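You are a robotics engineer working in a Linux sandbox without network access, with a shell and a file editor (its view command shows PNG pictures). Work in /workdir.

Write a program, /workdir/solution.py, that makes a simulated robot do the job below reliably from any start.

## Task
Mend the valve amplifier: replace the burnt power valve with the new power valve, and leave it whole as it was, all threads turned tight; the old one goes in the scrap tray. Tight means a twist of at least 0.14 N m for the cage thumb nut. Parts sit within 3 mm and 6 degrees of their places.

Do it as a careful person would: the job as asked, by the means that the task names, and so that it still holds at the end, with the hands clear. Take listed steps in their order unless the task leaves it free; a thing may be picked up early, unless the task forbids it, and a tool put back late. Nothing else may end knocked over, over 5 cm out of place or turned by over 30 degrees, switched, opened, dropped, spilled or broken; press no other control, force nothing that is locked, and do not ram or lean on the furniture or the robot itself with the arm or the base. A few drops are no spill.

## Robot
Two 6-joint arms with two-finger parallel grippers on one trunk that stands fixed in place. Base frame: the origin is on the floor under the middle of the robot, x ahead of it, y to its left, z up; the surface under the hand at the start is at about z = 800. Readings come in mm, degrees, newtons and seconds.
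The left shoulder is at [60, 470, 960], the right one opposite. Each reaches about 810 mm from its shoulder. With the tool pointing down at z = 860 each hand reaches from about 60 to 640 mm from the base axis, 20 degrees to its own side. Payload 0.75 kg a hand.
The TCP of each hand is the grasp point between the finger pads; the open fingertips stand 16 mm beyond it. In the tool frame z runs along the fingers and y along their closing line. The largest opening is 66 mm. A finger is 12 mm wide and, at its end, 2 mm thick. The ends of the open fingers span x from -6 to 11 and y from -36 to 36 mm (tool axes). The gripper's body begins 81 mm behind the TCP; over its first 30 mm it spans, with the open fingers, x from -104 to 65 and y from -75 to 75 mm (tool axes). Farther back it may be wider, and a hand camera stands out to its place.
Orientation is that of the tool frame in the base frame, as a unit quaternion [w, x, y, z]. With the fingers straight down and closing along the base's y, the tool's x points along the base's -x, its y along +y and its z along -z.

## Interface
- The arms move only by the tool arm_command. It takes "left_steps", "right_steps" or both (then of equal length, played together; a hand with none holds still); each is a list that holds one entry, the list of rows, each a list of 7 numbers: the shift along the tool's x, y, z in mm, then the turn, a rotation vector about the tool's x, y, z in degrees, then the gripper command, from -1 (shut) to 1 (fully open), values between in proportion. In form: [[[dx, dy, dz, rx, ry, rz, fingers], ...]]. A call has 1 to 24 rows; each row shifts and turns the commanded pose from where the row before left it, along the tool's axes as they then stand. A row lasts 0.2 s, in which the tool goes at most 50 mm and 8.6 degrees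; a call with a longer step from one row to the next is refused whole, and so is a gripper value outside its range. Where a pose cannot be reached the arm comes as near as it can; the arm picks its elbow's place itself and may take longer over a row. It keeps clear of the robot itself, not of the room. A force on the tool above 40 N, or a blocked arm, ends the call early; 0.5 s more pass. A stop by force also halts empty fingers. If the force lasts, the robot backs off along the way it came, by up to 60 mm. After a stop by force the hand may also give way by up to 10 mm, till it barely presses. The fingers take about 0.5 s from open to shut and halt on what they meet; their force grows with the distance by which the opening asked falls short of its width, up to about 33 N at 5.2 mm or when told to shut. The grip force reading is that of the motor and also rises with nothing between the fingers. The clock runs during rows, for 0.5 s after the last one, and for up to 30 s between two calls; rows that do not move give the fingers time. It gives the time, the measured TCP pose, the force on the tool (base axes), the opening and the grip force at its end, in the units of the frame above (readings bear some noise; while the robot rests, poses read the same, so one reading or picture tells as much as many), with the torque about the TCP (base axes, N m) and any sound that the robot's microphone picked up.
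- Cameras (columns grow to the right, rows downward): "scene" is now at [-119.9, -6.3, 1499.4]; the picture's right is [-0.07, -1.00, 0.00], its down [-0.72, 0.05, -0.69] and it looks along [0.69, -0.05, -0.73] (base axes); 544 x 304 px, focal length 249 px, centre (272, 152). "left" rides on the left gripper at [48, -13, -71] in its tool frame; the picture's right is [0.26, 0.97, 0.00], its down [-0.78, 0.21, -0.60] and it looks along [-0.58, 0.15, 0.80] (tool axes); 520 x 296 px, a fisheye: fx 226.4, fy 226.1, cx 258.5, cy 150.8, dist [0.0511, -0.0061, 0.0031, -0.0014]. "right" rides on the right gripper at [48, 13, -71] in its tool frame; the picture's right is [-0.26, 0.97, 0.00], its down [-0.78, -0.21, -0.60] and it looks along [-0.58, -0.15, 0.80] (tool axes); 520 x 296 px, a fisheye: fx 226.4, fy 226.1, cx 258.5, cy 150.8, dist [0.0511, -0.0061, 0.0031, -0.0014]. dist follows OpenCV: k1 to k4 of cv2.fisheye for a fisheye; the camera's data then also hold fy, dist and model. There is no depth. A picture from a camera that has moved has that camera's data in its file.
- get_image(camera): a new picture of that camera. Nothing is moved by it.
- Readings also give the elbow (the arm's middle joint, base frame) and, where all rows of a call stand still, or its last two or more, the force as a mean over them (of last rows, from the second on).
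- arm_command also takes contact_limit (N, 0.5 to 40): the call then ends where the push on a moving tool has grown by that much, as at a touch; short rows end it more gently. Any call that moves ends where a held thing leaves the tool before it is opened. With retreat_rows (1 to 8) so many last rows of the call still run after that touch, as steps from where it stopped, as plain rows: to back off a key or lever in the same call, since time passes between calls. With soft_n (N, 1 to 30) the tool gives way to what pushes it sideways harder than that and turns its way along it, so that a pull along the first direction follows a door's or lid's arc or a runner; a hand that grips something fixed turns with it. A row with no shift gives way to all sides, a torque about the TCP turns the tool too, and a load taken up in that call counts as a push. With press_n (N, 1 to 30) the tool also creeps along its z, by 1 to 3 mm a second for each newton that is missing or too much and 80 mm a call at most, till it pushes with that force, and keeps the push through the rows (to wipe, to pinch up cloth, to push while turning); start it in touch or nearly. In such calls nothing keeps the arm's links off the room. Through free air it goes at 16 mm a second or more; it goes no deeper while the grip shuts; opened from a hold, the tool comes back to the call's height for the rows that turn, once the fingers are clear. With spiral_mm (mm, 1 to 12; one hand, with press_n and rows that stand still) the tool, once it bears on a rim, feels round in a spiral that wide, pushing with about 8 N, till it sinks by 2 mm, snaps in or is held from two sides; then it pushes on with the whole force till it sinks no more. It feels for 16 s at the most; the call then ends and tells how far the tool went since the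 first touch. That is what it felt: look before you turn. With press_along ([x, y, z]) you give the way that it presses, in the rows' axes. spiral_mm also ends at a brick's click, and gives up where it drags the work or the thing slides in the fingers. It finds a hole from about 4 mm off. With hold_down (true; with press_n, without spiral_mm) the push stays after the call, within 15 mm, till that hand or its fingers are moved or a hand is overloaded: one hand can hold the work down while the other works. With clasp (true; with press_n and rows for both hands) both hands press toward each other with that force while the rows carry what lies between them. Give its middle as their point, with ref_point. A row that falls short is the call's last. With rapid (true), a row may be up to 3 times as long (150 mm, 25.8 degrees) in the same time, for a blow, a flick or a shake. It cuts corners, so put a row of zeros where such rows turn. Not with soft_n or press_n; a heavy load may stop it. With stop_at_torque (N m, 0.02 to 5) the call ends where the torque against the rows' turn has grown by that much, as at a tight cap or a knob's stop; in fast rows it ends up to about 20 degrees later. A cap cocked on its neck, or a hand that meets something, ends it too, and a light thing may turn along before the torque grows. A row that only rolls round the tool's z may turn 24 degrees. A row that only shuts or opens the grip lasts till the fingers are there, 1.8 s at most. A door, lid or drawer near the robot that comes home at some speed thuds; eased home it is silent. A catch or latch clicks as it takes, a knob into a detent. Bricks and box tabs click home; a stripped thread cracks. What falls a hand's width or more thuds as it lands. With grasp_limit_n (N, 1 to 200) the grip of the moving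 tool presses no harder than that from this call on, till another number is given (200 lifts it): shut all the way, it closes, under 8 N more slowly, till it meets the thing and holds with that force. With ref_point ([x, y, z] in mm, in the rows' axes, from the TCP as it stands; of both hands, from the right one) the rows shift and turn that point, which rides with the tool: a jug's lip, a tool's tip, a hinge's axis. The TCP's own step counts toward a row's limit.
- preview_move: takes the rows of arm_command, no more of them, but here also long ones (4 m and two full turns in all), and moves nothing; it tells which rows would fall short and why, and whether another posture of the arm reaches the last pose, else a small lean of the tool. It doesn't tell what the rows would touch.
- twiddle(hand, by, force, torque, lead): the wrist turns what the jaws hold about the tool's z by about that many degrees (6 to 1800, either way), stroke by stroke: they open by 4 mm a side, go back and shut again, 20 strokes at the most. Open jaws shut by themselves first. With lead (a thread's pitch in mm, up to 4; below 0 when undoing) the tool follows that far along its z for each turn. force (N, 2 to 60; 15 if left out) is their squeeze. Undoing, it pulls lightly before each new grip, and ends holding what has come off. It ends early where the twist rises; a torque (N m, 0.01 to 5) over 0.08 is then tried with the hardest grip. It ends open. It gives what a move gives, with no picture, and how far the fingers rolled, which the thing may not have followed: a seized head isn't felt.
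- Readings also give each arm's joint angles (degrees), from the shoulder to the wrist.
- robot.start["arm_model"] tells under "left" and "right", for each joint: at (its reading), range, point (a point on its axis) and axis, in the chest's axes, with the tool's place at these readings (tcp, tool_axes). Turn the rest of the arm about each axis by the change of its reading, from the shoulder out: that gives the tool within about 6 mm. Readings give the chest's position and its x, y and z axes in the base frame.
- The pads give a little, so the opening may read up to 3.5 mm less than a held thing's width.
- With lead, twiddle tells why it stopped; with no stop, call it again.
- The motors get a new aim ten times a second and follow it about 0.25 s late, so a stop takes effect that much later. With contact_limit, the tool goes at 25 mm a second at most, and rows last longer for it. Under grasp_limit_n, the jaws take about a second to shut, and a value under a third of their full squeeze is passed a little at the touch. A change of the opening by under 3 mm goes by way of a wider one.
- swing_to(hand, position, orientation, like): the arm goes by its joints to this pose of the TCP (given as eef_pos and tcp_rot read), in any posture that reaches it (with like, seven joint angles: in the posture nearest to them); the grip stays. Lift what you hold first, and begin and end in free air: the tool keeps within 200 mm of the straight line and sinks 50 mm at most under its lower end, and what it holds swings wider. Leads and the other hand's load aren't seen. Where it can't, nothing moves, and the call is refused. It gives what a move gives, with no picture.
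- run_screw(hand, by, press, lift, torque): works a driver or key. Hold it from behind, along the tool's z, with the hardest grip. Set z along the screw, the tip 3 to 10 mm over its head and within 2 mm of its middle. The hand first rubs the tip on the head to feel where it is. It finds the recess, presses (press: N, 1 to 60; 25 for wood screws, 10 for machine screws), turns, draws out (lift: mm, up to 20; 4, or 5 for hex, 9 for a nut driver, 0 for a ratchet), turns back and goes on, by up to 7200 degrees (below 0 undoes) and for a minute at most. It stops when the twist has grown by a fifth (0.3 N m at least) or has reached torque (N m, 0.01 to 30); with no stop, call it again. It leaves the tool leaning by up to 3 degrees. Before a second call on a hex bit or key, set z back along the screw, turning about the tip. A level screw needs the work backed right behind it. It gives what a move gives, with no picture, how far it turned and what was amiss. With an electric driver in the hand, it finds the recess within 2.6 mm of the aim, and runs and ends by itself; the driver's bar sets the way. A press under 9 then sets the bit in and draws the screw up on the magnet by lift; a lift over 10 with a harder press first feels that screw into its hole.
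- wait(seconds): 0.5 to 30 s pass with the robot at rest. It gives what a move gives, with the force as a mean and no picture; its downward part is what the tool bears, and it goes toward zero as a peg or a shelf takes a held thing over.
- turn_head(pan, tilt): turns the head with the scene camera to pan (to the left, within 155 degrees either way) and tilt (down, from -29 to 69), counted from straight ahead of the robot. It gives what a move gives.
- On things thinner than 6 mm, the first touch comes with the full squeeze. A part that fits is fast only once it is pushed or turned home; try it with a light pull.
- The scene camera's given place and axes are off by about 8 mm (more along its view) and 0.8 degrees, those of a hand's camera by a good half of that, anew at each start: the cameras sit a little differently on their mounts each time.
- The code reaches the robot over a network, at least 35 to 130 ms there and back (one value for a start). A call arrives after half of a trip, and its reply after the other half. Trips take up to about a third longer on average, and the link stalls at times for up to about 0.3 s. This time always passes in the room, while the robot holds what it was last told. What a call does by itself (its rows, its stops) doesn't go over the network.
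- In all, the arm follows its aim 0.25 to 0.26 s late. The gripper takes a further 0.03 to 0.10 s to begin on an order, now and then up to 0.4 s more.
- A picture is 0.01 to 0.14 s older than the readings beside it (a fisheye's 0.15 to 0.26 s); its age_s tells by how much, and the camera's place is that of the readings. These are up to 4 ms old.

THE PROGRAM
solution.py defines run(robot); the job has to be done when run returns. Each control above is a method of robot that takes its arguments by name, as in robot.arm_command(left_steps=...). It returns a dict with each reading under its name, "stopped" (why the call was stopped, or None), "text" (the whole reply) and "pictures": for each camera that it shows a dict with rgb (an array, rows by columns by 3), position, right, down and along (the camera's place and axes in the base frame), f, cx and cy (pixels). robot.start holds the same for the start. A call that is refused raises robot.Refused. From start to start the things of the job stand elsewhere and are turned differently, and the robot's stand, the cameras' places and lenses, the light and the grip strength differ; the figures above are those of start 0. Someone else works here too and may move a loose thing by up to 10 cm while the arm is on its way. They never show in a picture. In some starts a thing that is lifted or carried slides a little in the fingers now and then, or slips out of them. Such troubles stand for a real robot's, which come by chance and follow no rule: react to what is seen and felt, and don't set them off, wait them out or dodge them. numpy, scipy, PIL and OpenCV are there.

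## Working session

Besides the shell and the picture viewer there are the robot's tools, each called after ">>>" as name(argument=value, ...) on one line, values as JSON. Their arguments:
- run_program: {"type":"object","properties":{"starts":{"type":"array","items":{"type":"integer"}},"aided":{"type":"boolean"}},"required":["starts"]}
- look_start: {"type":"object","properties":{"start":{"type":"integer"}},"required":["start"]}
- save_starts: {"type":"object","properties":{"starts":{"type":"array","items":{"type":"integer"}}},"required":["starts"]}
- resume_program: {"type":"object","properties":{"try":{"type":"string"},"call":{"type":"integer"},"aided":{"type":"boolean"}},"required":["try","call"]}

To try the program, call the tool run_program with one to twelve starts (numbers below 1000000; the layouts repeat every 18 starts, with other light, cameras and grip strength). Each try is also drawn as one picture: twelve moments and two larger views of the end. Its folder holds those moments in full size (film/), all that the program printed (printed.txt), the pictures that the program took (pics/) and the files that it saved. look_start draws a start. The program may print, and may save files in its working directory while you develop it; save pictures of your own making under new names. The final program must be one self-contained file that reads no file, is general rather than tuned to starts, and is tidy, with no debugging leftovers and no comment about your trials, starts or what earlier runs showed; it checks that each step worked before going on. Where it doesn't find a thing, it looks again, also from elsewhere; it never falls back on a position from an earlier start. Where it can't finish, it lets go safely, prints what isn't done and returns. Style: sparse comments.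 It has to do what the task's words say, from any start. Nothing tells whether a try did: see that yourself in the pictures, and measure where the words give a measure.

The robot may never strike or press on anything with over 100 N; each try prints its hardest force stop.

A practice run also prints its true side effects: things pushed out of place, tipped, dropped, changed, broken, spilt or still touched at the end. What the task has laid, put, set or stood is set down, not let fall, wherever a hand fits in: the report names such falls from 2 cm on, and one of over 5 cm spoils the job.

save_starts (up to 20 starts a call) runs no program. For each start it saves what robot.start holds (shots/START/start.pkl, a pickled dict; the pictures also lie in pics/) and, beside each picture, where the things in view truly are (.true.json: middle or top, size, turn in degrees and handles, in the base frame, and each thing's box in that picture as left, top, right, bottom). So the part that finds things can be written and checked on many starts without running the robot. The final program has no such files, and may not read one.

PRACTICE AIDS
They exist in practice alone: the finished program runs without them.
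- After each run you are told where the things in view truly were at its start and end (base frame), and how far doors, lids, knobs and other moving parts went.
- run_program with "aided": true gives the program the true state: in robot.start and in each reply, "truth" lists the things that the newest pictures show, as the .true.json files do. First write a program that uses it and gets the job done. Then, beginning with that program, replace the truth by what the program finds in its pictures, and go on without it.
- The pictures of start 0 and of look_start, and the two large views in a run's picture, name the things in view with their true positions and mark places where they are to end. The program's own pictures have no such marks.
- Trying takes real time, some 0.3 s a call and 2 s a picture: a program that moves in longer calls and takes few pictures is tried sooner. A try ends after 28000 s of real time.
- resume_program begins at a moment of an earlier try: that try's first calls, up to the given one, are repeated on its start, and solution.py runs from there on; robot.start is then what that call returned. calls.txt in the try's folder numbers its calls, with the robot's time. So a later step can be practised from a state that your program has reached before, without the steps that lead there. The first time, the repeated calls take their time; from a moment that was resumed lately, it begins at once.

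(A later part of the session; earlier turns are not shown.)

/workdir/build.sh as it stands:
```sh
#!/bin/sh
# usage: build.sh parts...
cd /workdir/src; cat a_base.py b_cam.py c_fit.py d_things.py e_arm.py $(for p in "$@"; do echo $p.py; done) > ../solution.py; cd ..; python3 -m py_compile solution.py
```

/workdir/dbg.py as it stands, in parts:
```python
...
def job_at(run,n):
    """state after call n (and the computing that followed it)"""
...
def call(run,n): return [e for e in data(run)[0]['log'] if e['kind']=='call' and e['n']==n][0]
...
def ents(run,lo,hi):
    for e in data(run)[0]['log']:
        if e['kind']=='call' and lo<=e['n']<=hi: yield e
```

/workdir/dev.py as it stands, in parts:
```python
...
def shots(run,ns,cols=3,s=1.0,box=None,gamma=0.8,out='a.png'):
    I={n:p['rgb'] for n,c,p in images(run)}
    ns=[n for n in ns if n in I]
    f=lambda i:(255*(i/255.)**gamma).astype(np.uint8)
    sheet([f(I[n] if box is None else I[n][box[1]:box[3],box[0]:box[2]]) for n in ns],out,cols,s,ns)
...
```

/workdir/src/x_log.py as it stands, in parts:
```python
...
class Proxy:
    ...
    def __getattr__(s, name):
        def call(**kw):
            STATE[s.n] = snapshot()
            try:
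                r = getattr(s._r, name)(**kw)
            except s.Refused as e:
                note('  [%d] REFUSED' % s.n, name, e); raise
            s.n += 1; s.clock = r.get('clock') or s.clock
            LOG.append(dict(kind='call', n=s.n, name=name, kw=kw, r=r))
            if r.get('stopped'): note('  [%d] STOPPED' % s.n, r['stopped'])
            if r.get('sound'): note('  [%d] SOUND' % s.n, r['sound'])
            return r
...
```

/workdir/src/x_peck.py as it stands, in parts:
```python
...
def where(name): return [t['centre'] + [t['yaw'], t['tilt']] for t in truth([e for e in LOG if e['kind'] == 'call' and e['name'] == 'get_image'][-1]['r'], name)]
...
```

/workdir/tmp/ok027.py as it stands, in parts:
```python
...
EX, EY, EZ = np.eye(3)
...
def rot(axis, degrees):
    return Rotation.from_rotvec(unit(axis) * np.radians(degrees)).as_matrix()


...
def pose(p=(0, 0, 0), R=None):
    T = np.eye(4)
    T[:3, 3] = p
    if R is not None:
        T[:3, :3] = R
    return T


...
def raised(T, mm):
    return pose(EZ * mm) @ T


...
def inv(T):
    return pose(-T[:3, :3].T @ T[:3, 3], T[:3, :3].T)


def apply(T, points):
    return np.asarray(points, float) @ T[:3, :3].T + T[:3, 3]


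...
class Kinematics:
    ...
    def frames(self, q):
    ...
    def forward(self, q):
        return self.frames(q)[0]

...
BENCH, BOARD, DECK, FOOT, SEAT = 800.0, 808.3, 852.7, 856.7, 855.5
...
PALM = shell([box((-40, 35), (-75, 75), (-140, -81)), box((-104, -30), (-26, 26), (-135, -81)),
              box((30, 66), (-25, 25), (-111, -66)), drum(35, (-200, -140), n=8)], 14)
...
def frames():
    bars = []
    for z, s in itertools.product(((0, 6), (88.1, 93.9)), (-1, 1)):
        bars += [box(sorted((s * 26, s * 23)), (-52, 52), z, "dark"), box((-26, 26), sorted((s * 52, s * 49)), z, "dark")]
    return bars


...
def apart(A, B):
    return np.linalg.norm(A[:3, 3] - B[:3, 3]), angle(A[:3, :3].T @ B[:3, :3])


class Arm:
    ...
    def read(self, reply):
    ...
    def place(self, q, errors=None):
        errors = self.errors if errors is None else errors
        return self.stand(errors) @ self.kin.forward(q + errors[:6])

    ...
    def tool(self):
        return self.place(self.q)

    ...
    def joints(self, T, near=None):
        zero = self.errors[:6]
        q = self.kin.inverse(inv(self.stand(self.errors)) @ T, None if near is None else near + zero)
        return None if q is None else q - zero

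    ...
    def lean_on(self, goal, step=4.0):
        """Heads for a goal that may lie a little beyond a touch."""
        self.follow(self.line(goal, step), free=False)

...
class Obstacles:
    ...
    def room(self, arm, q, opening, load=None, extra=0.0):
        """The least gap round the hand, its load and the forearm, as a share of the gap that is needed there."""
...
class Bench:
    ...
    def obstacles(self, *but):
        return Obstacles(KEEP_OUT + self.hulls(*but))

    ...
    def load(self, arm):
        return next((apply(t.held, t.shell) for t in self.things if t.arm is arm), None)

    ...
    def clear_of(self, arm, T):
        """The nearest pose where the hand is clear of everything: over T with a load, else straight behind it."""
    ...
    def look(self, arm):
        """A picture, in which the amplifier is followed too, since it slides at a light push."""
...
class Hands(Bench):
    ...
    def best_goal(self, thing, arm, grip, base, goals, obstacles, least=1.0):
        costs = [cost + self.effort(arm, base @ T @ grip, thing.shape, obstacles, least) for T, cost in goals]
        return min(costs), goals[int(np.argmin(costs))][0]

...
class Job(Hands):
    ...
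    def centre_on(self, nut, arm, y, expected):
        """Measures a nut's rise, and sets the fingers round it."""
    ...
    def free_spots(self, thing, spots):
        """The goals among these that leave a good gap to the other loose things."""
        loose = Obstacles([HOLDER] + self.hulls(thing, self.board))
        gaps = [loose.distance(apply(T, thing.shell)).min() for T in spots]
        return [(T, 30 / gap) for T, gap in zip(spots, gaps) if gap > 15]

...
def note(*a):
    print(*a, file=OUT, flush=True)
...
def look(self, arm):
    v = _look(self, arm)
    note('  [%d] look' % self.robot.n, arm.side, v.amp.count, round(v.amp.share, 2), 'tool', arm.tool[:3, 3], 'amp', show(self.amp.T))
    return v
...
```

View /workdir/tmp/a.png

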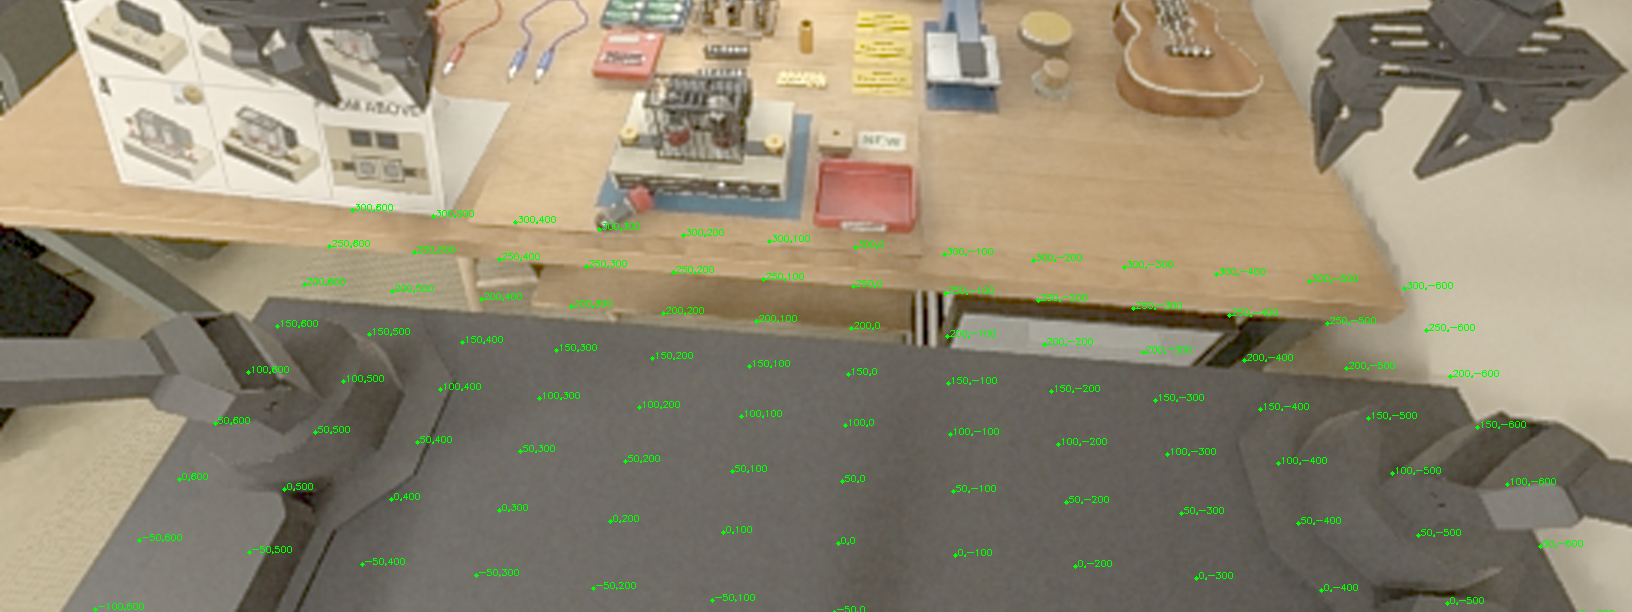

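```bash
cd /workdir && cat > t.py <<'E'
from dbg import *
run='027_start1'
for n in (319,322,323,326,332,340,348,356,357):
    j=job_at(run,n); a=j.arms[0]
    T,pts,_=a.kin.frames(a.q+a.errors[:6])
    P=apply(T,PALM); r=np.hypot(*(P[:,:2]-a.kin.shoulder[:2]).T)
    print(n,T[:3,3].round(),'x',T[:3,0].round(2),'y',T[:3,1].round(2),a.q.round(1))
    for z in (870,890,910,930,950,1000):
        m=P[:,2]<z
        if m.any(): k=np.where(m)[0][r[m].argmin()]; print('     z<',z,r[k].round(),P[k].round(),PALM[k].round())
    k=P[:,2].argmin(); print('   lowest',P[k].round(),PALM[k].round())
E
python3 t.py | head -70; python3 -c "
import pickle;s=pickle.load(open('/workdir/shots/0/start.pkl','rb'));print(s['arm_model'])"
```

```text
319 [294. 309. 857.] x [ 0.46 -0.43  0.77] y [-0.69 -0.73  0.01] [ 24.2  -6.5 165.5 152.   33.9  11.9]
     z< 870 112.0 [152. 407. 862.] [-104.   26. -135.]
     z< 890 112.0 [152. 407. 862.] [-104.   26. -135.]
     z< 910 112.0 [152. 407. 862.] [-104.   26. -135.]
     z< 930 112.0 [152. 407. 862.] [-104.   26. -135.]
     z< 950 112.0 [152. 407. 862.] [-104.   26. -135.]
     z< 1000 112.0 [152. 407. 862.] [-104.   26. -135.]
   lowest [218. 416. 828.] [-104.  -26.  -81.]
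322 [293. 306. 857.] x [ 0.46 -0.42  0.79] y [-0.68 -0.73  0.01] [ 25.4  -5.4 166.  155.7  36.    9.6]
     z< 870 112.0 [150. 403. 859.] [-104.   26. -135.]
     z< 890 112.0 [150. 403. 859.] [-104.   26. -135.]
     z< 910 112.0 [150. 403. 859.] [-104.   26. -135.]
     z< 930 112.0 [150. 403. 859.] [-104.   26. -135.]
     z< 950 112.0 [150. 403. 859.] [-104.   26. -135.]
     z< 1000 110.0 [159. 421. 956.] [ -32.    8. -200.]
   lowest [217. 412. 825.] [-104.  -26.  -81.]
323 [295. 304. 852.] x [ 0.46 -0.42  0.78] y [-0.68 -0.73  0.01] [ 25.5  -3.2 165.4 156.2  37.4   8.9]
     z< 870 116.0 [153. 401. 855.] [-104.   26. -135.]
     z< 890 116.0 [153. 401. 855.] [-104.   26. -135.]
     z< 910 116.0 [153. 401. 855.] [-104.   26. -135.]
     z< 930 116.0 [153. 401. 855.] [-104.   26. -135.]
     z< 950 114.0 [166. 427. 949.] [ -35.    0. -200.]
     z< 1000 114.0 [162. 420. 952.] [ -32.    8. -200.]
   lowest [219. 410. 821.] [-104.  -26.  -81.]
326 [290. 308. 868.] x [ 0.45 -0.41  0.8 ] y [-0.68 -0.73  0.01] [ 24.9  -9.7 166.8 153.   33.9  12.3]
     z< 870 109.0 [148. 406. 867.] [-104.   26. -135.]
     z< 890 109.0 [148. 406. 867.] [-104.   26. -135.]
     z< 910 109.0 [148. 406. 867.] [-104.   26. -135.]
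     z< 930 109.0 [148. 406. 867.] [-104.   26. -135.]
     z< 950 109.0 [148. 406. 867.] [-104.   26. -135.]
     z< 1000 105.0 [154. 425. 964.] [ -32.    8. -200.]
   lowest [214. 414. 834.] [-104.  -26.  -81.]
332 [297. 305. 852.] x [ 0.46 -0.41  0.79] y [-0.68 -0.73  0.01] [ 25.3  -2.8 165.5 157.   38.1   7.9]
     z< 870 116.0 [154. 402. 854.] [-104.   26. -135.]
     z< 890 116.0 [154. 402. 854.] [-104.   26. -135.]
     z< 910 116.0 [154. 402. 854.] [-104.   26. -135.]
     z< 930 116.0 [154. 402. 854.] [-104.   26. -135.]
     z< 950 114.0 [166. 428. 948.] [ -35.    0. -200.]
     z< 1000 114.0 [162. 420. 950.] [ -32.    8. -200.]
   lowest [221. 411. 820.] [-104.  -26.  -81.]
340 [304. 301. 849.] x [ 0.46 -0.42  0.78] y [-0.69 -0.72  0.02] [ 24.2  -0.6 163.5 154.   38.2   9.5]
     z< 870 125.0 [163. 400. 851.] [-104.   26. -135.]
     z< 890 125.0 [163. 400. 851.] [-104.   26. -135.]
     z< 910 125.0 [163. 400. 851.] [-104.   26. -135.]
     z< 930 125.0 [163. 400. 851.] [-104.   26. -135.]
     z< 950 124.0 [172. 418. 948.] [ -32.    8. -200.]
     z< 1000 123.0 [164. 404. 954.] [ -25.   25. -200.]
   lowest [229. 408. 817.] [-104.  -26.  -81.]
348 [304. 302. 847.] x [ 0.46 -0.43  0.78] y [-0.69 -0.72  0.01] [ 24.6  -0.6 163.5 154.9  37.7   8.8]
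     z< 870 124.0 [163. 400. 851.] [-104.   26. -135.]
     z< 890 124.0 [163. 400. 851.] [-104.   26. -135.]
     z< 910 124.0 [163. 400. 851.] [-104.   26. -135.]
     z< 930 124.0 [163. 400. 851.] [-104.   26. -135.]
     z< 950 124.0 [172. 418. 948.] [ -32.    8. -200.]
     z< 1000 124.0 [164. 403. 954.] [ -25.   25. -200.]
   lowest [229. 409. 817.] [-104.  -26.  -81.]
356 [294. 309. 859.] x [ 0.45 -0.44  0.77] y [-0.71 -0.71  0.01] [ 22.3  -7.1 165.  146.1  33.5  15. ]
     z< 870 112.0 [156. 411. 865.] [-104.   26. -135.]
     z< 890 112.0 [156. 411. 865.] [-104.   26. -135.]
     z< 910 112.0 [156. 411. 865.] [-104.   26. -135.]
     z< 930 112.0 [156. 411. 865.] [-104.   26. -135.]
     z< 950 112.0 [156. 411. 865.] [-104.   26. -135.]
     z< 1000 112.0 [156. 411. 865.] [-104.   26. -135.]
   lowest [222. 418. 830.] [-104.  -26.  -81.]
357 [322. 284. 826.] x [ 0.46 -0.44  0.77] y [-0.7  -0.71  0.01] [ 27.4   8.7 158.5 160.   40.5   4.7]
     z< 870 149.0 [182. 385. 832.] [-104.   26. -135.]
     z< 890 149.0 [182. 385. 832.] [-104.   26. -135.]
     z< 910 149.0 [182. 385. 832.] [-104.   26. -135.]
     z< 930 149.0 [182. 385. 832.] [-104.   26. -135.]
     z< 950 149.0 [182. 385. 832.] [-104.   26. -135.]
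{'left': {'at': [50.61, 9.82, 0.01, 80.22, -0.03, 90.52, 50.47], 'range': [[-175.0, 175.0], [-104.0, 70.0], [0.0, 0.0], [2.0, 178.0], [-175.0, 175.0], [-105.0, 126.0], [-175.0, 175.0]], 'point': [[60.0, 470.0, -48.0], [60.0, 470.0, 0.0], [60.0, 470.0, 0.0], [129.7, 385.1, 285.4], [256.6, 230.5, 285.3], [320.1, 153.3, 285.2], [319.5, 154.1, 180.5]], 'axis': [[0.0, 0.0, -1.0], [0.7728, 0.6346, 0.0], [0.0, 0.0, 0.0], [0.7728, 0.6346, 0.0], [-0.6346, 0.7728, 0.0008], [0.7728, 0.6346, 0.0005], [0.0059, -0.0079, 1.0]], 'slides': [False, False, False, False, False, False, False], 'tcp': [319.0, 154.8, 85.5], 'tool_axes': [[-1.0, 0.0016, 0.0051], [0.0016, 1.0, 0.0079], [-0.0051, 0.0079, -1.0]]}, 'right': {'at': [60.38, 16.92, 0.0, 62.65, 0.06, 101.12, 60.34], 'range': [[-175.0, 175.0], [-104.0, 70.0], [0.0, 0.0], [2.0, 178.0], [-175.0, 175.0], [-105.0, 126.0], [-175.0, 175.0]], 'point': [[60.0, -470.0, -48.1], [60.0, -470.0, 0.0], [60.0, -470.0, 0.0], [131.3, -344.6, 269.7], [228.5, -173.6, 305.9], [277.1, -88.1, 324.0], [276.4, -89.1, 219.3]], 'axis': [[0.0, 0.0, 1.0], [-0.8693, 0.4943, 0.0], [0.0, 0.0, 0.0], [-0.8693, 0.4943, 0.0], [0.4861, 0.855, 0.1811], [-0.8694, 0.4941, 0.001], [-0.0067, -0.0099, -0.9999]], 'slides': [False, False, False, False, False, False, False], 'tcp': [275.9, -90.1, 124.3], 'tool_axes': [[-1.0, -0.0001, 0.006], [-0.0001, 1.0, -0.0099], [-0.006, -0.0099, -0.9999]]}}
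```

```bash
cd /workdir && cat > t.py <<'E'
from dbg import *
run='027_start3'
j=job_at(run,265); arm=j.arms[0]; thing=j.cage
spots = [pose((5, y, BOARD), rot(EZ, yaw)) for y in (180, 205, 230) for yaw in (90, -90)]
goals=j.free_spots(j.cage,spots); ob=j.obstacles()
cost,goal=j.best_goal(thing,arm,inv(thing.held),j.board.T,goals,ob,0.4)
T=j.clear_of(arm,goal@inv(thing.held)); q=arm.joints(T); print(arm.tool[:3,3],arm.q,T[:3,3],q)
load=j.load(arm)
t = np.linspace(0, 1, 21)[:, None]
for lift in (0,10,25,40):
    path = arm.q + (3 - 2 * t) * t * t * (q - arm.q) - lift * np.sqrt(np.abs(np.sin(np.pi * t))) * np.eye(6)[1]
    poses = [arm.kin.forward(p) for p in path]
    along = np.r_[0, np.cumsum([np.hypot(*np.multiply(apart(A, B), (1, 4.5))) for A, B in zip(poses, poses[1:])])]
    extra = np.minimum(0.2 * np.minimum(along, along[-1] - along), 20)
    print(lift,np.array([ob.room(arm,p,arm.opening,load,e) for p,e in zip(path,extra)]))
    print(np.array([arm.place(p)[:3,3] for p in path[::2]]).T.round())
E
python3 t.py
```

```text
[  -1.17    4.65 1030.17] [ 38.94  18.67  71.51  12.2   82.83 129.19] [  1.8  180.01 906.61] [  27.85    4.54  116.38   -9.17   47.83 -145.15]
0 [ 2.6   2.28  0.78  0.12 -0.19 -0.51 -0.45 -0.43 -0.5   0.1  -0.01 -0.14 -0.18 -0.27 -0.18 -0.18  0.02  0.99  1.16  1.24  1.27]
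[[  -1.    1.    6.   12.   17.   19.   18.   14.    8.    4.    2.]
 [   5.    9.   21.   41.   65.   91.  118.  143.  162.  175.  180.]
 [1030. 1026. 1016. 1001.  983.  965.  947.  931.  918.  910.  907.]]
10 [2.6  2.47 2.33 2.19 2.22 2.1  1.63 1.16 0.76 0.84 1.17 1.29 1.03 0.67 0.19 1.44 1.18 0.95 1.18 1.29 1.27]
[[  -1.   -6.   -3.    2.    8.   12.   14.   13.   10.    6.    2.]
 [   5.   15.   29.   48.   71.   96.  120.  143.  161.  174.  180.]
 [1030. 1073. 1079. 1074. 1061. 1042. 1019.  996.  972.  948.  907.]]
25 [2.6  2.27 2.38 2.52 2.57 2.59 2.61 2.63 2.72 2.69 2.65 2.6  2.54 2.49 2.14 1.64 1.35 0.97 0.91 1.05 1.27]
[[  -1.  -22.  -29.  -29.  -25.  -18.  -10.   -4.    1.    4.    2.]
 [   5.   28.   49.   71.   94.  116.  136.  153.  166.  175.  180.]
 [1030. 1140. 1169. 1177. 1170. 1152. 1125. 1091. 1051. 1005.  907.]]
40 [2.6  2.46 2.64 2.7  2.92 2.97 2.95 3.05 3.11 3.04 2.97 2.92 2.9  2.86 2.74 2.61 2.38 1.6  1.08 0.88 1.27]
[[  -1.  -46.  -69.  -79.  -79.  -70.  -56.  -39.  -22.   -5.    2.]
 [   5.   47.   80.  109.  132.  151.  165.  174.  179.  180.  180.]
 [1030. 1203. 1251. 1268. 1266. 1249. 1219. 1179. 1127. 1061.  907.]]
```

```bash
cd /workdir && cat > t.py <<'E'
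from dbg import *
run='027_start1'
shots(run,[358,364,368,370,382,296],cols=2,s=1.5,gamma=0.7)
for e in ents(run,299,301): print(e['n'],e['r'].get('left_wrist_force'),e['r'].get('left_eef_pos'))
for run in ('027_start%d'%s for s in (0,1,2,3,6,7)):
    print([ (e['n'],e['r'].get('sound')) for e in ents(run,0,999) if e['r'].get('sound') or 'click' in e['r'].get('text','')])
print(call(run,300)['r']['text'])
E
python3 t.py
```

```text
299 [-2.5, 2.5, -0.1] [407.9, 165.6, 912.7]
300 [5.0, -4.9, -9.8] [407.7, 165.9, 912.7]
301 [0.0, -0.6, -0.6] [408.0, 165.7, 933.9]
[]
[]
[]
[]
[]
[]
clock: 736.5
left_eef_pos: [211.2, 372.0, 1122.3]
left_tcp_rot: [0.011, -0.002, 1.0, -0.006]
left_wrist_force: [0.0, -0.1, -0.1]
left_torque: [-0.01, -0.04, -0.01]
left_opening: 65.8
left_grip_force: 0.1
left_joint angles: [33.0, -33.2, 0.0, 108.1, 0.0, 103.7, 33.2]
left_elbow: [-36.2, 532.1, 1244.0]
right_eef_pos: [323.7, 26.6, 930.7]
right_tcp_rot: [0.488, -0.134, 0.857, 0.098]
right_wrist_force: [1.4, 1.3, -0.8]
right_torque: [0.02, 0.02, 0.0]
right_opening: 35.1
right_grip_force: 0.0
right_joint angles: [76.8, 28.8, 0.0, 94.1, -76.9, 47.6, 110.9]
right_elbow: [104.8, -278.9, 1193.9]
right joints allow a turn about the tool's z of: [60.0, -280.0]
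chest position: [0.0, 0.1, 960.0]
chest axes: [[1.0, 0.0, 0.0], [0.0, 1.0, 0.0], [0.0, 0.0, 1.0]]
head pan, tilt: [5.0, 50.0]
```

View /workdir/tmp/a.png

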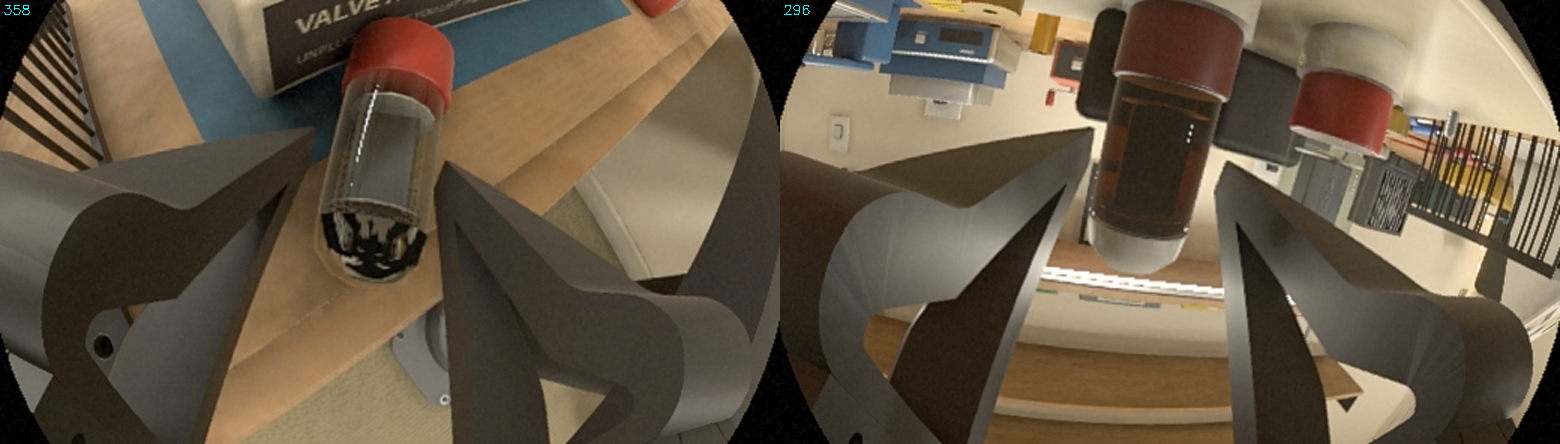

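```bash
cd /workdir && cat > t.py <<'E'
from dbg import *
import re
for s in (0,1,2,3,6,7):
    run='027_start%d'%s
    N=open(f'runs/{run}/notes.txt').read()
    m=re.search(r'\[(\d+)\] close\(burnt valve (\w+)',N); n,side=int(m[1]),m[2]
    print(run,'pull',[(e['r'][side+'_wrist_force'],e['r'][side+'_eef_pos'][2]) for e in ents(run,n,n+2)])
    m=re.search(r'\[(\d+)\] put\(new valve amplifier 11\) -> (\w+)',N); n,side=int(m[1]),m[2]
    z0=call(run,n-1)['r'][side+'_eef_pos'][2]
    print('   push',[(e['r'][side+'_wrist_force'][2],round(e['r'][side+'_eef_pos'][2]-z0,1)) for e in ents(run,n-10,n) if e['name']=='arm_command'])
    m=re.search(r'\[(\d+)\] close\(cage (\w+)',N); n,side=int(m[1]),m[2]
    print('   cage pull',[(e['r'][side+'_wrist_force'],e['r'][side+'_eef_pos'][2]) for e in ents(run,n,n+2)])
    m=re.search(r'\[(\d+)\] put\(cage amplifier 9.20\) -> (\w+)',N); n,side=int(m[1]),m[2]
    z0=call(run,n-1)['r'][side+'_eef_pos'][2]
    print('   push',[(e['r'][side+'_wrist_force'][2],round(e['r'][side+'_eef_pos'][2]-z0,1)) for e in ents(run,n-10,n) if e['name']=='arm_command'])
E
python3 t.py
```

```text
027_start0 pull [([0.5, 0.9, -0.4], 908.7), ([8.3, 12.8, -10.2], 908.8), ([0.0, 1.6, -0.6], 928.3)]
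   push [(-1.1, 13.9), (0.5, 17.8), (0.8, 14.4), (0.8, 11.0), (0.1, 6.5), (-1.0, 6.3), (2.1, 4.8), (1.2, 2.6), (0.5, 1.4), (6.5, 0.0), (0.5, 0.3)]
   cage pull [([0.7, -0.4, 0.5], 935.4), ([0.5, 1.6, -3.1], 943.0), ([-0.8, -2.0, -1.6], 1034.7)]
   push [(-1.0, 15.8), (-0.4, 13.3), (-1.9, 5.1), (-1.9, 5.6), (0.0, 5.8), (-0.9, 4.9), (-1.0, 4.8), (3.9, 0.1), (5.0, 0.1), (13.2, 0.0), (1.5, 0.0)]
027_start1 pull [([-2.5, 2.5, -0.1], 912.7), ([5.0, -4.9, -9.8], 912.7), ([0.0, -0.6, -0.6], 933.9)]
   push [(0.1, 15.0), (1.6, 9.8), (0.4, 7.9), (0.6, 7.5), (1.3, 2.2), (0.2, 2.2), (2.5, 0.9), (4.4, 0.9), (7.9, 0.0), (2.0, -4.1)]
   cage pull [([0.0, 0.1, -0.4], 938.4), ([0.2, -0.6, -2.8], 948.6), ([-0.2, 1.0, -1.1], 1031.1)]
   push [(-0.8, 13.7), (-1.3, 13.9), (-2.4, 14.0), (1.0, 10.7), (1.1, 7.7), (1.0, 5.7), (1.9, 3.5), (3.4, 2.1), (3.8, 0.9), (12.3, 0.0), (0.7, -1.7)]
027_start2 pull [([-1.8, -3.2, 0.9], 909.0), ([7.4, 11.6, -11.9], 909.7), ([0.2, 0.9, -0.9], 936.9)]
   push [(-2.2, 14.3), (-0.5, 14.4), (1.1, 10.4), (1.2, 8.2), (1.1, 5.1), (0.4, 4.2), (2.1, 1.8), (2.4, 1.1), (6.1, 0.0), (1.1, -1.2)]
   cage pull [([1.1, 1.2, 0.3], 937.6), ([0.2, -0.8, -3.4], 948.1), ([-2.4, -3.2, -2.9], 1035.5)]
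   push [(-1.6, 16.1), (0.4, 13.4), (0.0, 8.8), (-0.4, 4.7), (-1.0, 3.8), (-2.0, 1.0), (-1.3, 0.3), (0.6, 0.1), (13.6, 0.0), (2.0, -3.0)]
027_start3 pull [([-0.5, -3.5, 0.5], 911.6), ([-0.3, -0.6, -2.4], 920.2), ([-0.1, -1.0, -1.3], 932.2)]
   push [(-0.1, 14.4), (0.6, 12.3), (1.6, 9.5), (1.2, 6.6), (1.0, 4.1), (1.7, 2.2), (2.3, 1.4), (4.2, 0.9), (4.2, 0.0), (6.4, 0.0), (0.0, -0.2)]
   cage pull [([-0.7, 0.3, 0.3], 936.4), ([0.5, -2.1, -4.2], 943.9), ([0.6, -0.7, -0.6], 1030.8)]
   push [(-1.4, 13.2), (-1.2, 13.4), (-0.2, 8.0), (-0.4, 6.0), (-1.5, 2.8), (-2.3, 2.7), (-1.1, 0.7), (4.9, 0.0), (5.0, 0.0), (14.1, 0.0), (1.2, 0.0)]
027_start6 pull [([0.1, 1.1, 1.5], 912.3), ([8.3, 12.8, -10.8], 912.7), ([0.1, -0.1, -1.3], 935.0)]
   push [(-1.2, 18.0), (0.8, 12.7), (1.2, 10.6), (-0.5, 7.1), (-0.2, 7.1), (0.1, 4.4), (0.6, 1.1), (3.3, 0.9), (3.2, 0.8), (7.8, 0.0), (-0.1, -0.4)]
   cage pull [([-0.9, -1.6, 0.2], 937.4), ([0.6, 3.5, -4.7], 943.8), ([-2.4, -4.6, -2.9], 1034.2)]
   push [(-1.0, 14.5), (-0.5, 13.9), (-1.0, 14.0), (-0.1, 14.1), (0.7, 8.0), (-1.7, 6.3), (0.0, 3.6), (-0.3, 2.9), (3.8, 0.3), (7.1, 0.0), (1.4, -0.8)]
027_start7 pull [([0.4, -2.2, 0.4], 911.3), ([6.1, 9.9, -7.9], 911.4), ([-0.3, -0.3, -2.0], 929.9)]
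   push [(0.0, 15.2), (0.8, 11.4), (1.0, 8.7), (1.3, 6.4), (1.5, 4.7), (1.4, 3.0), (3.6, 1.1), (1.3, 1.3), (2.8, 0.2), (8.5, 0.0), (1.5, -4.1)]
   cage pull [([-1.7, -2.0, 0.3], 935.7), ([2.2, 1.6, -3.2], 942.5), ([-2.9, -3.9, -2.9], 1030.5)]
   push [(-1.3, 14.9), (-0.4, 13.4), (-0.4, 13.7), (-1.4, 6.9), (-2.2, 8.5), (0.6, 3.2), (-2.0, 4.2), (3.7, 1.7), (0.6, 1.6), (10.6, 0.0), (0.4, -2.7)]
```

```bash
cd /workdir && cat > src/x_exp13.py <<'E'


def _run(robot):
    job = Job(robot)
    arm = job.new.arm
    start = arm.tool
    def step(h):
        arm.lean_on(raised(start, h))
        note('   h', h, 'dz', (arm.tool - start)[:3, 3], 'F', arm.force, 'o', arm.opening, arm.reply.get('sound'), [l for l in arm.reply['text'].split('\n') if ':' not in l or 'sound' in l or 'heard' in l])
        return (arm.tool - start)[2, 3]
    for push in (None, -2, -5, -9, -14, -20):
        note('push', push)
        if push is not None:
            for h in (4, 2, 0):
                step(h)
            step(push)
        for h in range(0, 26, 3):
            if step(h) > 4:
                break
E
echo '["027_start1", 380]' > resume.json; ./build.sh f_bench g_hands h_job x_log x_exp13
```

```text
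(no output)
```

>>> resume_program(try="027_start1", call=380)

```text
start 1: the program ran to its end; ended at 838 s after 0 calls; force stops 2, the hardest at 56 N; side effects: va valve new is still touched; picture: runs/028_start1/film.png
truly, at the start (base frame, mm): valve cage middle [405.0, 180.0, 900.0], turned -90.0 degrees; power valve middle [405.0, 207.0, 895.0], turned -90.0 degrees; power valve middle [326.0, 260.0, 824.0], turned -135.0 degrees; cage thumb nut middle [405.0, 268.0, 864.0], turned -90.0 degrees; cage thumb nut middle [405.0, 92.0, 864.0], turned -90.0 degrees; burnt power valve middle [405.0, 153.0, 895.0], turned -90.0 degrees; scrap tray top [370.0, -20.0, 813.0], turned -90.0 degrees; valve amplifier middle [425.0, 180.0, 854.0], turned -90.0 degrees; felt polishing pad middle [600.0, -280.0, 820.0], turned -90.0 degrees; ukulele middle [780.0, -460.0, 831.0], turned -90.0 degrees; amplifier service board middle [410.0, 180.0, 812.0], turned -90.0 degrees; ukulele c string middle [768.0, -454.0, 860.0], slid to -0.0 (shut 0.0, open 2.0); pick punch lever middle [603.0, -150.0, 880.0], turned to -0.0 degrees (shut 0.0, open 10.0); ukulele g string middle [768.0, -442.0, 860.0], slid to -0.0 (shut 0.0, open 2.0); cell tester middle [600.0, 330.0, 814.0], turned -90.0 degrees; wax tin middle [710.0, -285.0, 810.0], turned -90.0 degrees
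truly, at the end (base frame, mm): valve cage middle [412.0, 360.0, 856.0], turned -180.0 degrees; power valve middle [404.0, 207.0, 895.0], turned -90.0 degrees; power valve middle [404.0, 153.0, 895.0], turned 146.0 degrees; cage thumb nut middle [441.0, 268.0, 860.0], turned -90.0 degrees; cage thumb nut middle [440.0, 92.0, 860.0], turned -70.0 degrees; burnt power valve middle [366.0, -21.0, 828.0], turned 0.0 degrees; scrap tray top [370.0, -20.0, 813.0], turned -90.0 degrees; valve amplifier middle [424.0, 180.0, 854.0], turned -90.0 degrees; amplifier service board middle [410.0, 180.0, 812.0], turned -90.0 degrees; scrap tray middle [370.0, -20.0, 821.0], turned -90.0 degrees; pickup bobbin middle [575.0, 190.0, 807.0], turned -87.0 degrees; pickup bobbin middle [625.0, 190.0, 807.0], turned -88.0 degrees; brass slide middle [650.0, 75.0, 825.0], turned -90.0 degrees; cell tester middle [600.0, 330.0, 814.0], turned -90.0 degrees; plastic card middle [590.0, -40.0, 801.0], turned -89.0 degrees; amplifier valve middle [694.0, 150.0, 829.0], turned -90.0 degrees
truly, parts that move: ukulele c string slides from 0 (shut) to 2 (open) mm: -0 at the start, -0 to -0 on the way, -0 at the end; pick punch lever turns from 0 (shut) to 10 (open) degrees: -0 at the start, -0 to -0 on the way, -0 at the end; ukulele g string slides from 0 (shut) to 2 (open) mm: -0 at the start, -0 to -0 on the way, -0 at the end
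Traceback (most recent call last):
  File "solution.py", line 1478, in run
    _run(p)
    ~~~~^^^
  File "solution.py", line 1490, in _run
    start = arm.tool
            ^^^^^^^^
AttributeError: 'NoneType' object has no attribute 'tool'
```

```bash
cd /workdir && sed -i 's/arm = job.new.arm/arm = job.arms[0]/' src/x_exp13.py && ./build.sh f_bench g_hands h_job x_log x_exp13
```

```text
(no output)
```

>>> resume_program(try="027_start1", call=380)

```text
start 1: the program ran to its end; ended at 911 s after 48 calls; force stops 0; side effects: va valve new is still touched; picture: runs/029_start1/film.png
truly, at the start (base frame, mm): valve cage middle [405.0, 180.0, 900.0], turned -90.0 degrees; power valve middle [405.0, 207.0, 895.0], turned -90.0 degrees; power valve middle [326.0, 260.0, 824.0], turned -135.0 degrees; cage thumb nut middle [405.0, 268.0, 864.0], turned -90.0 degrees; cage thumb nut middle [405.0, 92.0, 864.0], turned -90.0 degrees; burnt power valve middle [405.0, 153.0, 895.0], turned -90.0 degrees; scrap tray top [370.0, -20.0, 813.0], turned -90.0 degrees; valve amplifier middle [425.0, 180.0, 854.0], turned -90.0 degrees; felt polishing pad middle [600.0, -280.0, 820.0], turned -90.0 degrees; ukulele middle [780.0, -460.0, 831.0], turned -90.0 degrees; amplifier service board middle [410.0, 180.0, 812.0], turned -90.0 degrees; ukulele c string middle [768.0, -454.0, 860.0], slid to -0.0 (shut 0.0, open 2.0); pick punch lever middle [603.0, -150.0, 880.0], turned to -0.0 degrees (shut 0.0, open 10.0); ukulele g string middle [768.0, -442.0, 860.0], slid to -0.0 (shut 0.0, open 2.0); cell tester middle [600.0, 330.0, 814.0], turned -90.0 degrees; wax tin middle [710.0, -285.0, 810.0], turned -90.0 degrees
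truly, at the end (base frame, mm): valve cage middle [412.0, 360.0, 856.0], turned -180.0 degrees; power valve middle [404.0, 207.0, 895.0], turned -90.0 degrees; power valve middle [404.0, 153.0, 900.0], turned 146.0 degrees; cage thumb nut middle [441.0, 268.0, 860.0], turned -90.0 degrees; cage thumb nut middle [440.0, 92.0, 860.0], turned -70.0 degrees; burnt power valve middle [366.0, -21.0, 828.0], turned 0.0 degrees; scrap tray top [370.0, -20.0, 813.0], turned -90.0 degrees; valve amplifier middle [424.0, 180.0, 854.0], turned -90.0 degrees; amplifier service board middle [410.0, 180.0, 812.0], turned -90.0 degrees; scrap tray middle [370.0, -20.0, 821.0], turned -90.0 degrees; guitar bridge middle [580.0, 75.0, 806.0], turned -90.0 degrees; pickup bobbin middle [625.0, 190.0, 807.0], turned -88.0 degrees; brass slide middle [650.0, 75.0, 825.0], turned -90.0 degrees; cell tester middle [600.0, 330.0, 814.0], turned -90.0 degrees; plastic card middle [590.0, -40.0, 801.0], turned -89.0 degrees; amplifier valve middle [694.0, 150.0, 829.0], turned -90.0 degrees
truly, parts that move: ukulele c string slides from 0 (shut) to 2 (open) mm: -0 at the start, -0 to -0 on the way, -0 at the end; pick punch lever turns from 0 (shut) to 10 (open) degrees: -0 at the start, -0 to -0 on the way, -0 at the end; ukulele g string slides from 0 (shut) to 2 (open) mm: -0 at the start, -0 to -0 on the way, -0 at the end
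```

```bash
cd /workdir && sed 's/  */ /g' runs/029_start1/notes.txt | cut -c1-200
```

```text
push None
 h 0 dz [-0.06 -0.06 -0.08] F [-1. 0.6 1.1] o 25.6 None []
 h 3 dz [-0.42 0.01 -0.05] F [ 2.3 1.1 -8.6] o 25.6 None []
 h 6 dz [-0.26 0.22 2.63] F [ 0.1 0. -2.1] o 25.5 None ['heard: pop']
 h 9 dz [-0.12 0.12 3.65] F [ 1.6 -2. -2.5] o 25.5 None []
 h 12 dz [-0.05 -0.03 5.9 ] F [ 0.2 -0.3 -2.4] o 25.5 None []
push -2
 h 4 dz [-0.12 0.09 2.5 ] F [ 2. -3.6 -0.9] o 25.5 None []
 h 2 dz [ 0.16 -0.3 1.41] F [ 1.6 -2.2 0.2] o 25.5 None []
 h 0 dz [ 0.15 -0.14 0.65] F [-1.5 0.1 4.1] o 25.5 None []
 h -2 dz [-0.17 -0.21 0.09] F [-4.5 2.7 7.3] o 25.6 None ['heard: snap']
 h 0 dz [-0.09 -0.25 0.07] F [-2.3 4.4 -0.9] o 25.6 None []
 h 3 dz [-0.23 -0.13 0.09] F [ 0.9 0.6 -7.4] o 25.5 None []
 h 6 dz [-0.33 0.38 3.12] F [-0.2 -0.2 -2.3] o 25.5 None ['heard: pop']
 h 9 dz [ 0.04 -0.12 4.31] F [-0.8 0.4 -2.8] o 25.5 None []
push -5
 h 4 dz [-0.3 -0.23 2.14] F [ 2.1 -3.2 -0.5] o 25.5 None []
 h 2 dz [-0.26 -0.11 1.32] F [ 2.1 -3.8 0.1] o 25.5 None []
 h 0 dz [ 0.51 -0.16 1. ] F [-1.1 0. 3.9] o 25.5 None []
 h -5 dz [ 0.2 -0.18 0.09] F [-3.2 -0.5 16.2] o 25.6 None ['heard: snap']
 h 0 dz [-0.04 0.27 -0.1 ] F [-1.1 -0.2 1.4] o 25.6 None []
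 h 3 dz [ 0.05 -0.02 0.12] F [ 0.8 -0.6 -2.7] o 25.6 None []
 h 6 dz [ 0. 0.19 -0.07] F [ 2.3 -1.6 -6. ] o 25.6 None []
 h 9 dz [-0.28 0.62 2.69] F [ 2.1 -1.7 -2.7] o 25.5 None ['heard: pop']
 h 12 dz [-0.03 0.15 6.63] F [ 1. -3. -1.5] o 25.5 None []
push -9
 h 4 dz [ 0.29 -0.3 3.77] F [ 1.9 -2.9 -0.1] o 25.5 None []
 h 2 dz [ 0.06 -0.29 2.49] F [ 1.2 -0.5 1.2] o 25.5 None []
 h 0 dz [ 0.04 0.01 -0.01] F [-1. -0.9 8.1] o 25.5 None ['heard: snap']
 h -9 dz [ 0.1 -0.2 -0.01] F [-6. 0.7 13.6] o 25.6 None []
 h 0 dz [-0.11 0.07 -0.01] F [-1.4 2.2 -0.1] o 25.6 None []
 h 3 dz [-0.25 0.13 -0.15] F [ 2.6 -2.4 -4.4] o 25.6 None []
 h 6 dz [-0.11 0.11 -0.16] F [ 1.7 -1.4 -6. ] o 25.6 None []
 h 9 dz [-0.29 0.56 2.4 ] F [ 2.9 -2.2 -2.8] o 25.5 None ['heard: pop']
 h 12 dz [-0.11 0.36 4.61] F [ 0.9 -0.9 -3.1] o 25.5 None []
push -14
 h 4 dz [-0.15 -0.3 3.21] F [ 1.6 -2.9 1. ] o 25.5 None []
 h 2 dz [-0.04 0.14 1.05] F [-0.1 -1.2 2.2] o 25.5 None []
 h 0 dz [0.09 0.18 0.8 ] F [-1.4 -0.4 3.8] o 25.5 None []
 h -14 dz [ 0.17 -0.11 -0.41] F [-8.2 2.6 19.9] o 25.6 None ['heard: snap']
 h 0 dz [-0.16 -0.04 -0.29] F [-2. 3.9 -0.1] o 25.6 None []
 h 3 dz [ 0.06 0.21 -0.13] F [ 3. -2.6 -4.5] o 25.6 None []
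 h 6 dz [-0.1 0.1 -0.45] F [ 1.7 -1. -6.7] o 25.6 None []
 h 9 dz [-0.44 0.59 1.92] F [ 0.4 -1.4 -3. ] o 25.5 None ['heard: pop']
 h 12 dz [-0.35 0.24 5.35] F [ 2.2 -2.4 -0.5] o 25.5 None []
push -20
 h 4 dz [-0.34 -0.14 3.88] F [ 1.8 -2.8 -0.5] o 25.5 None []
 h 2 dz [-0.73 -0.01 1.61] F [ 0.1 -0.5 0. ] o 25.5 None []
 h 0 dz [-0.73 -0.14 0.97] F [-1.9 2.1 3.2] o 25.5 None []
 h -20 dz [ 0.32 -0.06 -1.23] F [-12.2 4.9 27.7] o 25.6 None ['heard: snap']
 h 0 dz [-0. -0.06 -0.94] F [-1.4 3.7 -4.2] o 25.6 None []
 h 3 dz [-0.02 0.18 -0.88] F [ 2.7 1.5 -10.1] o 25.6 None []
 h 6 dz [-0.18 0.31 1.95] F [ 0.4 1.3 -1.5] o 25.5 None ['heard: pop']
 h 9 dz [0.05 0.01 4.77] F [ 0.2 0.9 -1.8] o 25.5 None []
calls 428 cpu 1.446567296 clock 911.2
```

```bash
cd /workdir && rm resume.json; sed -i "s/r.get('sound')/r.get('heard')/; s/r\['sound'\]/r['heard']/" src/x_log.py && cat > t.py <<'E'
from dbg import *
import re,glob,os
for run in sorted(os.listdir('runs')):
    try: L=load(run)['log']
    except Exception as e: continue
    out=[(e.get('n'),e['r'].get('heard'),[l for l in e['r']['text'].split('\n') if 'heard' in l]) for e in L if e['kind']=='call' and 'heard' in e['r'].get('text','')]
    if out and run[:3]!='029': print(run,[(a,b) for a,b,c in out])
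print([k for k in call('029_start1',383)['r']], call('029_start1',383)['r'].get('heard'))
E
python3 t.py; for s in 0 1 2 3 6 7; do grep -h 'valve.*->' runs/027_start$s/notes.txt | grep 'close\|put' | cut -c1-50 | tr '\n' ' '; echo; done
```

```text
011_start0 [(325, 'pop')]
013_start0 [(378, 'snap'), (381, 'pop'), (402, 'snap'), (405, 'pop'), (427, 'snap'), (431, 'pop')]
014_start0 [(453, 'snap')]
017_start6 [(327, 'pop'), (534, 'snap')]
020_start0 [(361, 'pop')]
020_start2 [(364, 'pop')]
022_start0 [(360, 'pop'), (405, 'snap')]
027_start0 [(326, 'pop'), (376, 'snap')]
027_start1 [(301, 'pop'), (380, 'snap')]
027_start2 [(304, 'pop'), (358, 'snap')]
027_start3 [(314, 'pop'), (387, 'snap')]
027_start6 [(308, 'pop'), (372, 'snap')]
027_start7 [(308, 'pop'), (360, 'snap')]
['stopped', 'text', 'clock', 'left_eef_pos', 'left_tcp_rot', 'left_wrist_force', 'left_torque', 'left_opening', 'left_grip_force', 'left_joint angles', 'left_elbow', 'right_eef_pos', 'right_tcp_rot', 'right_wrist_force', 'right_torque', 'right_opening', 'right_grip_force', 'right_joint angles', 'right_elbow', "left joints allow a turn about the tool's z of", 'chest position', 'chest axes', 'head pan, tilt', 'heard', 'stops so far', 'pictures'] pop
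  [324] close(burnt valve right) -> None held=T[-3   [338] put(burnt valve scrap tray 0.00) -> right    [349] close(new valve right) -> None held=T[-0.9   [377] put(new valve amplifier 11) -> right T=T[  
  [299] close(burnt valve left) -> None held=T[-4.   [315] put(burnt valve scrap tray 0.00) -> left T   [363] close(new valve left) -> None held=T[-1.74   [381] put(new valve amplifier 11) -> left T=T[ - 
  [302] close(burnt valve right) -> None held=T[-3   [319] put(burnt valve scrap tray 0.00) -> right    [331] close(new valve right) -> None held=T[-7.3   [359] put(new valve amplifier 11) -> right T=T[  
  [313] close(burnt valve right) -> None held=T[-1   [327] put(burnt valve scrap tray 0.00) -> right    [342] close(new valve left) -> None held=T[-4.24   [389] put(new valve amplifier 11) -> left T=T[   
  [306] close(burnt valve right) -> None held=T[-3   [322] put(burnt valve scrap tray 0.00) -> right    [345] close(new valve right) -> None held=T[-1.0   [373] put(new valve amplifier 11) -> right T=T[  
  [306] close(burnt valve right) -> None held=T[-4   [326] put(burnt valve scrap tray 0.00) -> right    [339] close(new valve right) -> None held=T[-1.7   [362] put(new valve amplifier 11) -> right T=T[  
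```

```bash
cd /workdir && cat > t.py <<'E'
from dbg import *
import re
for s in (0,1,2,3,6,7):
    run='027_start%d'%s
    N=open(f'runs/{run}/notes.txt').read()
    for m in re.finditer(r'\[(\d+)\] centre_on[^\n]*-> (\S+)[^\n]*\n(?:[^\n]*look[^\n]*\n)*\s*\[(\d+)\] tighten\((\w+)\) -> (\w+)',N):
        side=m[4]
        print(s,m[2],m[5],' '.join(('%.2f'%e['r'][side+'_torque'][2] if e['r'][side+'_opening']<23 else '(%.2f)'%e['r'][side+'_torque'][2]) for e in ents(run,int(m[1])+1,int(m[3]))))
import pickle
print({s:(pickle.load(open(f'shots/{s}/start.pkl','rb'))['chest position']) for s in range(18)})
E
python3 t.py
```

```text
0 0.17 True (0.02) 0.01 0.35 (0.03) (0.03)
0 0.64 False (-0.02) -0.04 0.00 0.02 0.02 0.02 (0.00) (-0.01) (0.00) -0.03 0.04 0.00 0.01 0.05 (0.00) (-0.01) (-0.01) 0.00 0.02 0.05 0.05 0.04 (0.01) (-0.04)
0 0.07 True (0.01) 0.05 0.36 (0.04) (-0.02)
1 0.68 False (-0.01) -0.02 0.02 0.03 0.02 0.01 (-0.02) (0.03) (0.01) -0.02 0.04 0.00 0.04 0.05 (-0.04) (-0.03) (0.03) -0.02 0.04 0.01 0.02 0.00 (-0.02) (-0.02)
1 0.43 True (-0.01) -0.01 0.25 (-0.01) (0.03)
1 0.71 False (-0.01) 0.01 0.01 0.02 0.03 0.01 (0.03) (0.00) (-0.03) 0.03 0.01 0.01 0.01 0.06 (-0.01) (0.01) (0.01) -0.03 -0.01 0.01 0.05 0.00 (0.02) (0.04)
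1 0.35 True (-0.02) 0.06 0.39 (-0.02) (0.01)
2 0.51 True (-0.03) 0.01 0.02 0.00 0.03 0.03 (-0.01) (0.02) (-0.01) -0.01 0.06 0.02 0.11 0.14 (-0.01) (-0.03) (0.01) -0.03 0.19 0.24 0.28 (0.02) (-0.01)
2 0.23 False (-0.05) 0.04 0.03 -0.02 -0.02 0.14 (0.02) (-0.03) (0.00) 0.04 0.02 0.03 0.06 0.02 (0.03) (-0.04) (0.01) -0.02 0.00 0.02 0.00 0.03 (0.02) (-0.02)
2 -0.30 True (-0.05) 0.04 0.13 0.24 (0.00) (-0.05)
3 0.41 False (0.01) -0.02 0.02 0.07 0.04 0.01 (0.03) (-0.01) (0.00) -0.04 0.02 0.03 -0.01 0.03 (-0.01) (-0.01) (0.02) 0.02 0.02 0.05 0.03 0.05 (0.00) (-0.01)
3 -0.05 True (-0.02) 0.03 0.14 0.12 0.26 (0.01) (0.01)
3 0.73 False (-0.02) -0.02 0.05 0.04 -0.01 0.05 (-0.03) (-0.01) (-0.03) -0.04 0.02 0.04 0.03 0.01 (0.04) (-0.06) (-0.06) -0.03 0.07 0.02 0.01 0.06 (-0.01) (-0.01)
3 0.20 True (-0.04) -0.02 0.37 (0.00) (0.00)
6 0.38 False (0.03) 0.02 0.05 0.06 0.04 0.04 (-0.02) (0.02) (0.01) 0.06 0.05 0.01 0.01 0.00 (-0.01) (-0.03) (-0.03) 0.02 0.04 0.02 0.07 0.07 (0.04) (0.01)
6 0.67 True (-0.01) -0.08 0.31 (0.00) (-0.01)
6 0.52 True (-0.17) -0.24 0.16 (0.01) (-0.02)
7 0.52 False (-0.01) 0.01 0.01 0.03 0.03 0.07 (0.02) (0.02) (0.01) -0.02 0.06 0.13 0.13 0.19 (0.04) (-0.02) (0.02) 0.03 0.20 0.15 0.12 0.25 (0.02) (0.00)
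7 0.39 True (-0.01) -0.02 0.18 0.31 (0.02) (0.01)
7 0.73 True (-0.02) -0.04 0.36 (-0.04) (-0.01)
{0: [-0.1, -0.0, 960.2], 1: [0.0, -0.1, 960.0], 2: [0.0, -0.0, 959.9], 3: [0.1, -0.0, 960.1], 4: [0.1, -0.1, 960.0], 5: [0.0, 0.2, 960.0], 6: [0.2, -0.1, 959.7], 7: [0.0, 0.1, 960.0], 8: [0.0, 0.0, 960.0], 9: [-0.0, -0.1, 960.0], 10: [0.0, -0.0, 960.0], 11: [-0.0, 0.3, 960.0], 12: [-0.2, -0.0, 960.1], 13: [-0.0, 0.0, 959.9], 14: [-0.0, -0.1, 960.2], 15: [0.0, 0.0, 960.0], 16: [0.0, 0.0, 960.0], 17: [0.0, 0.0, 960.1]}
```

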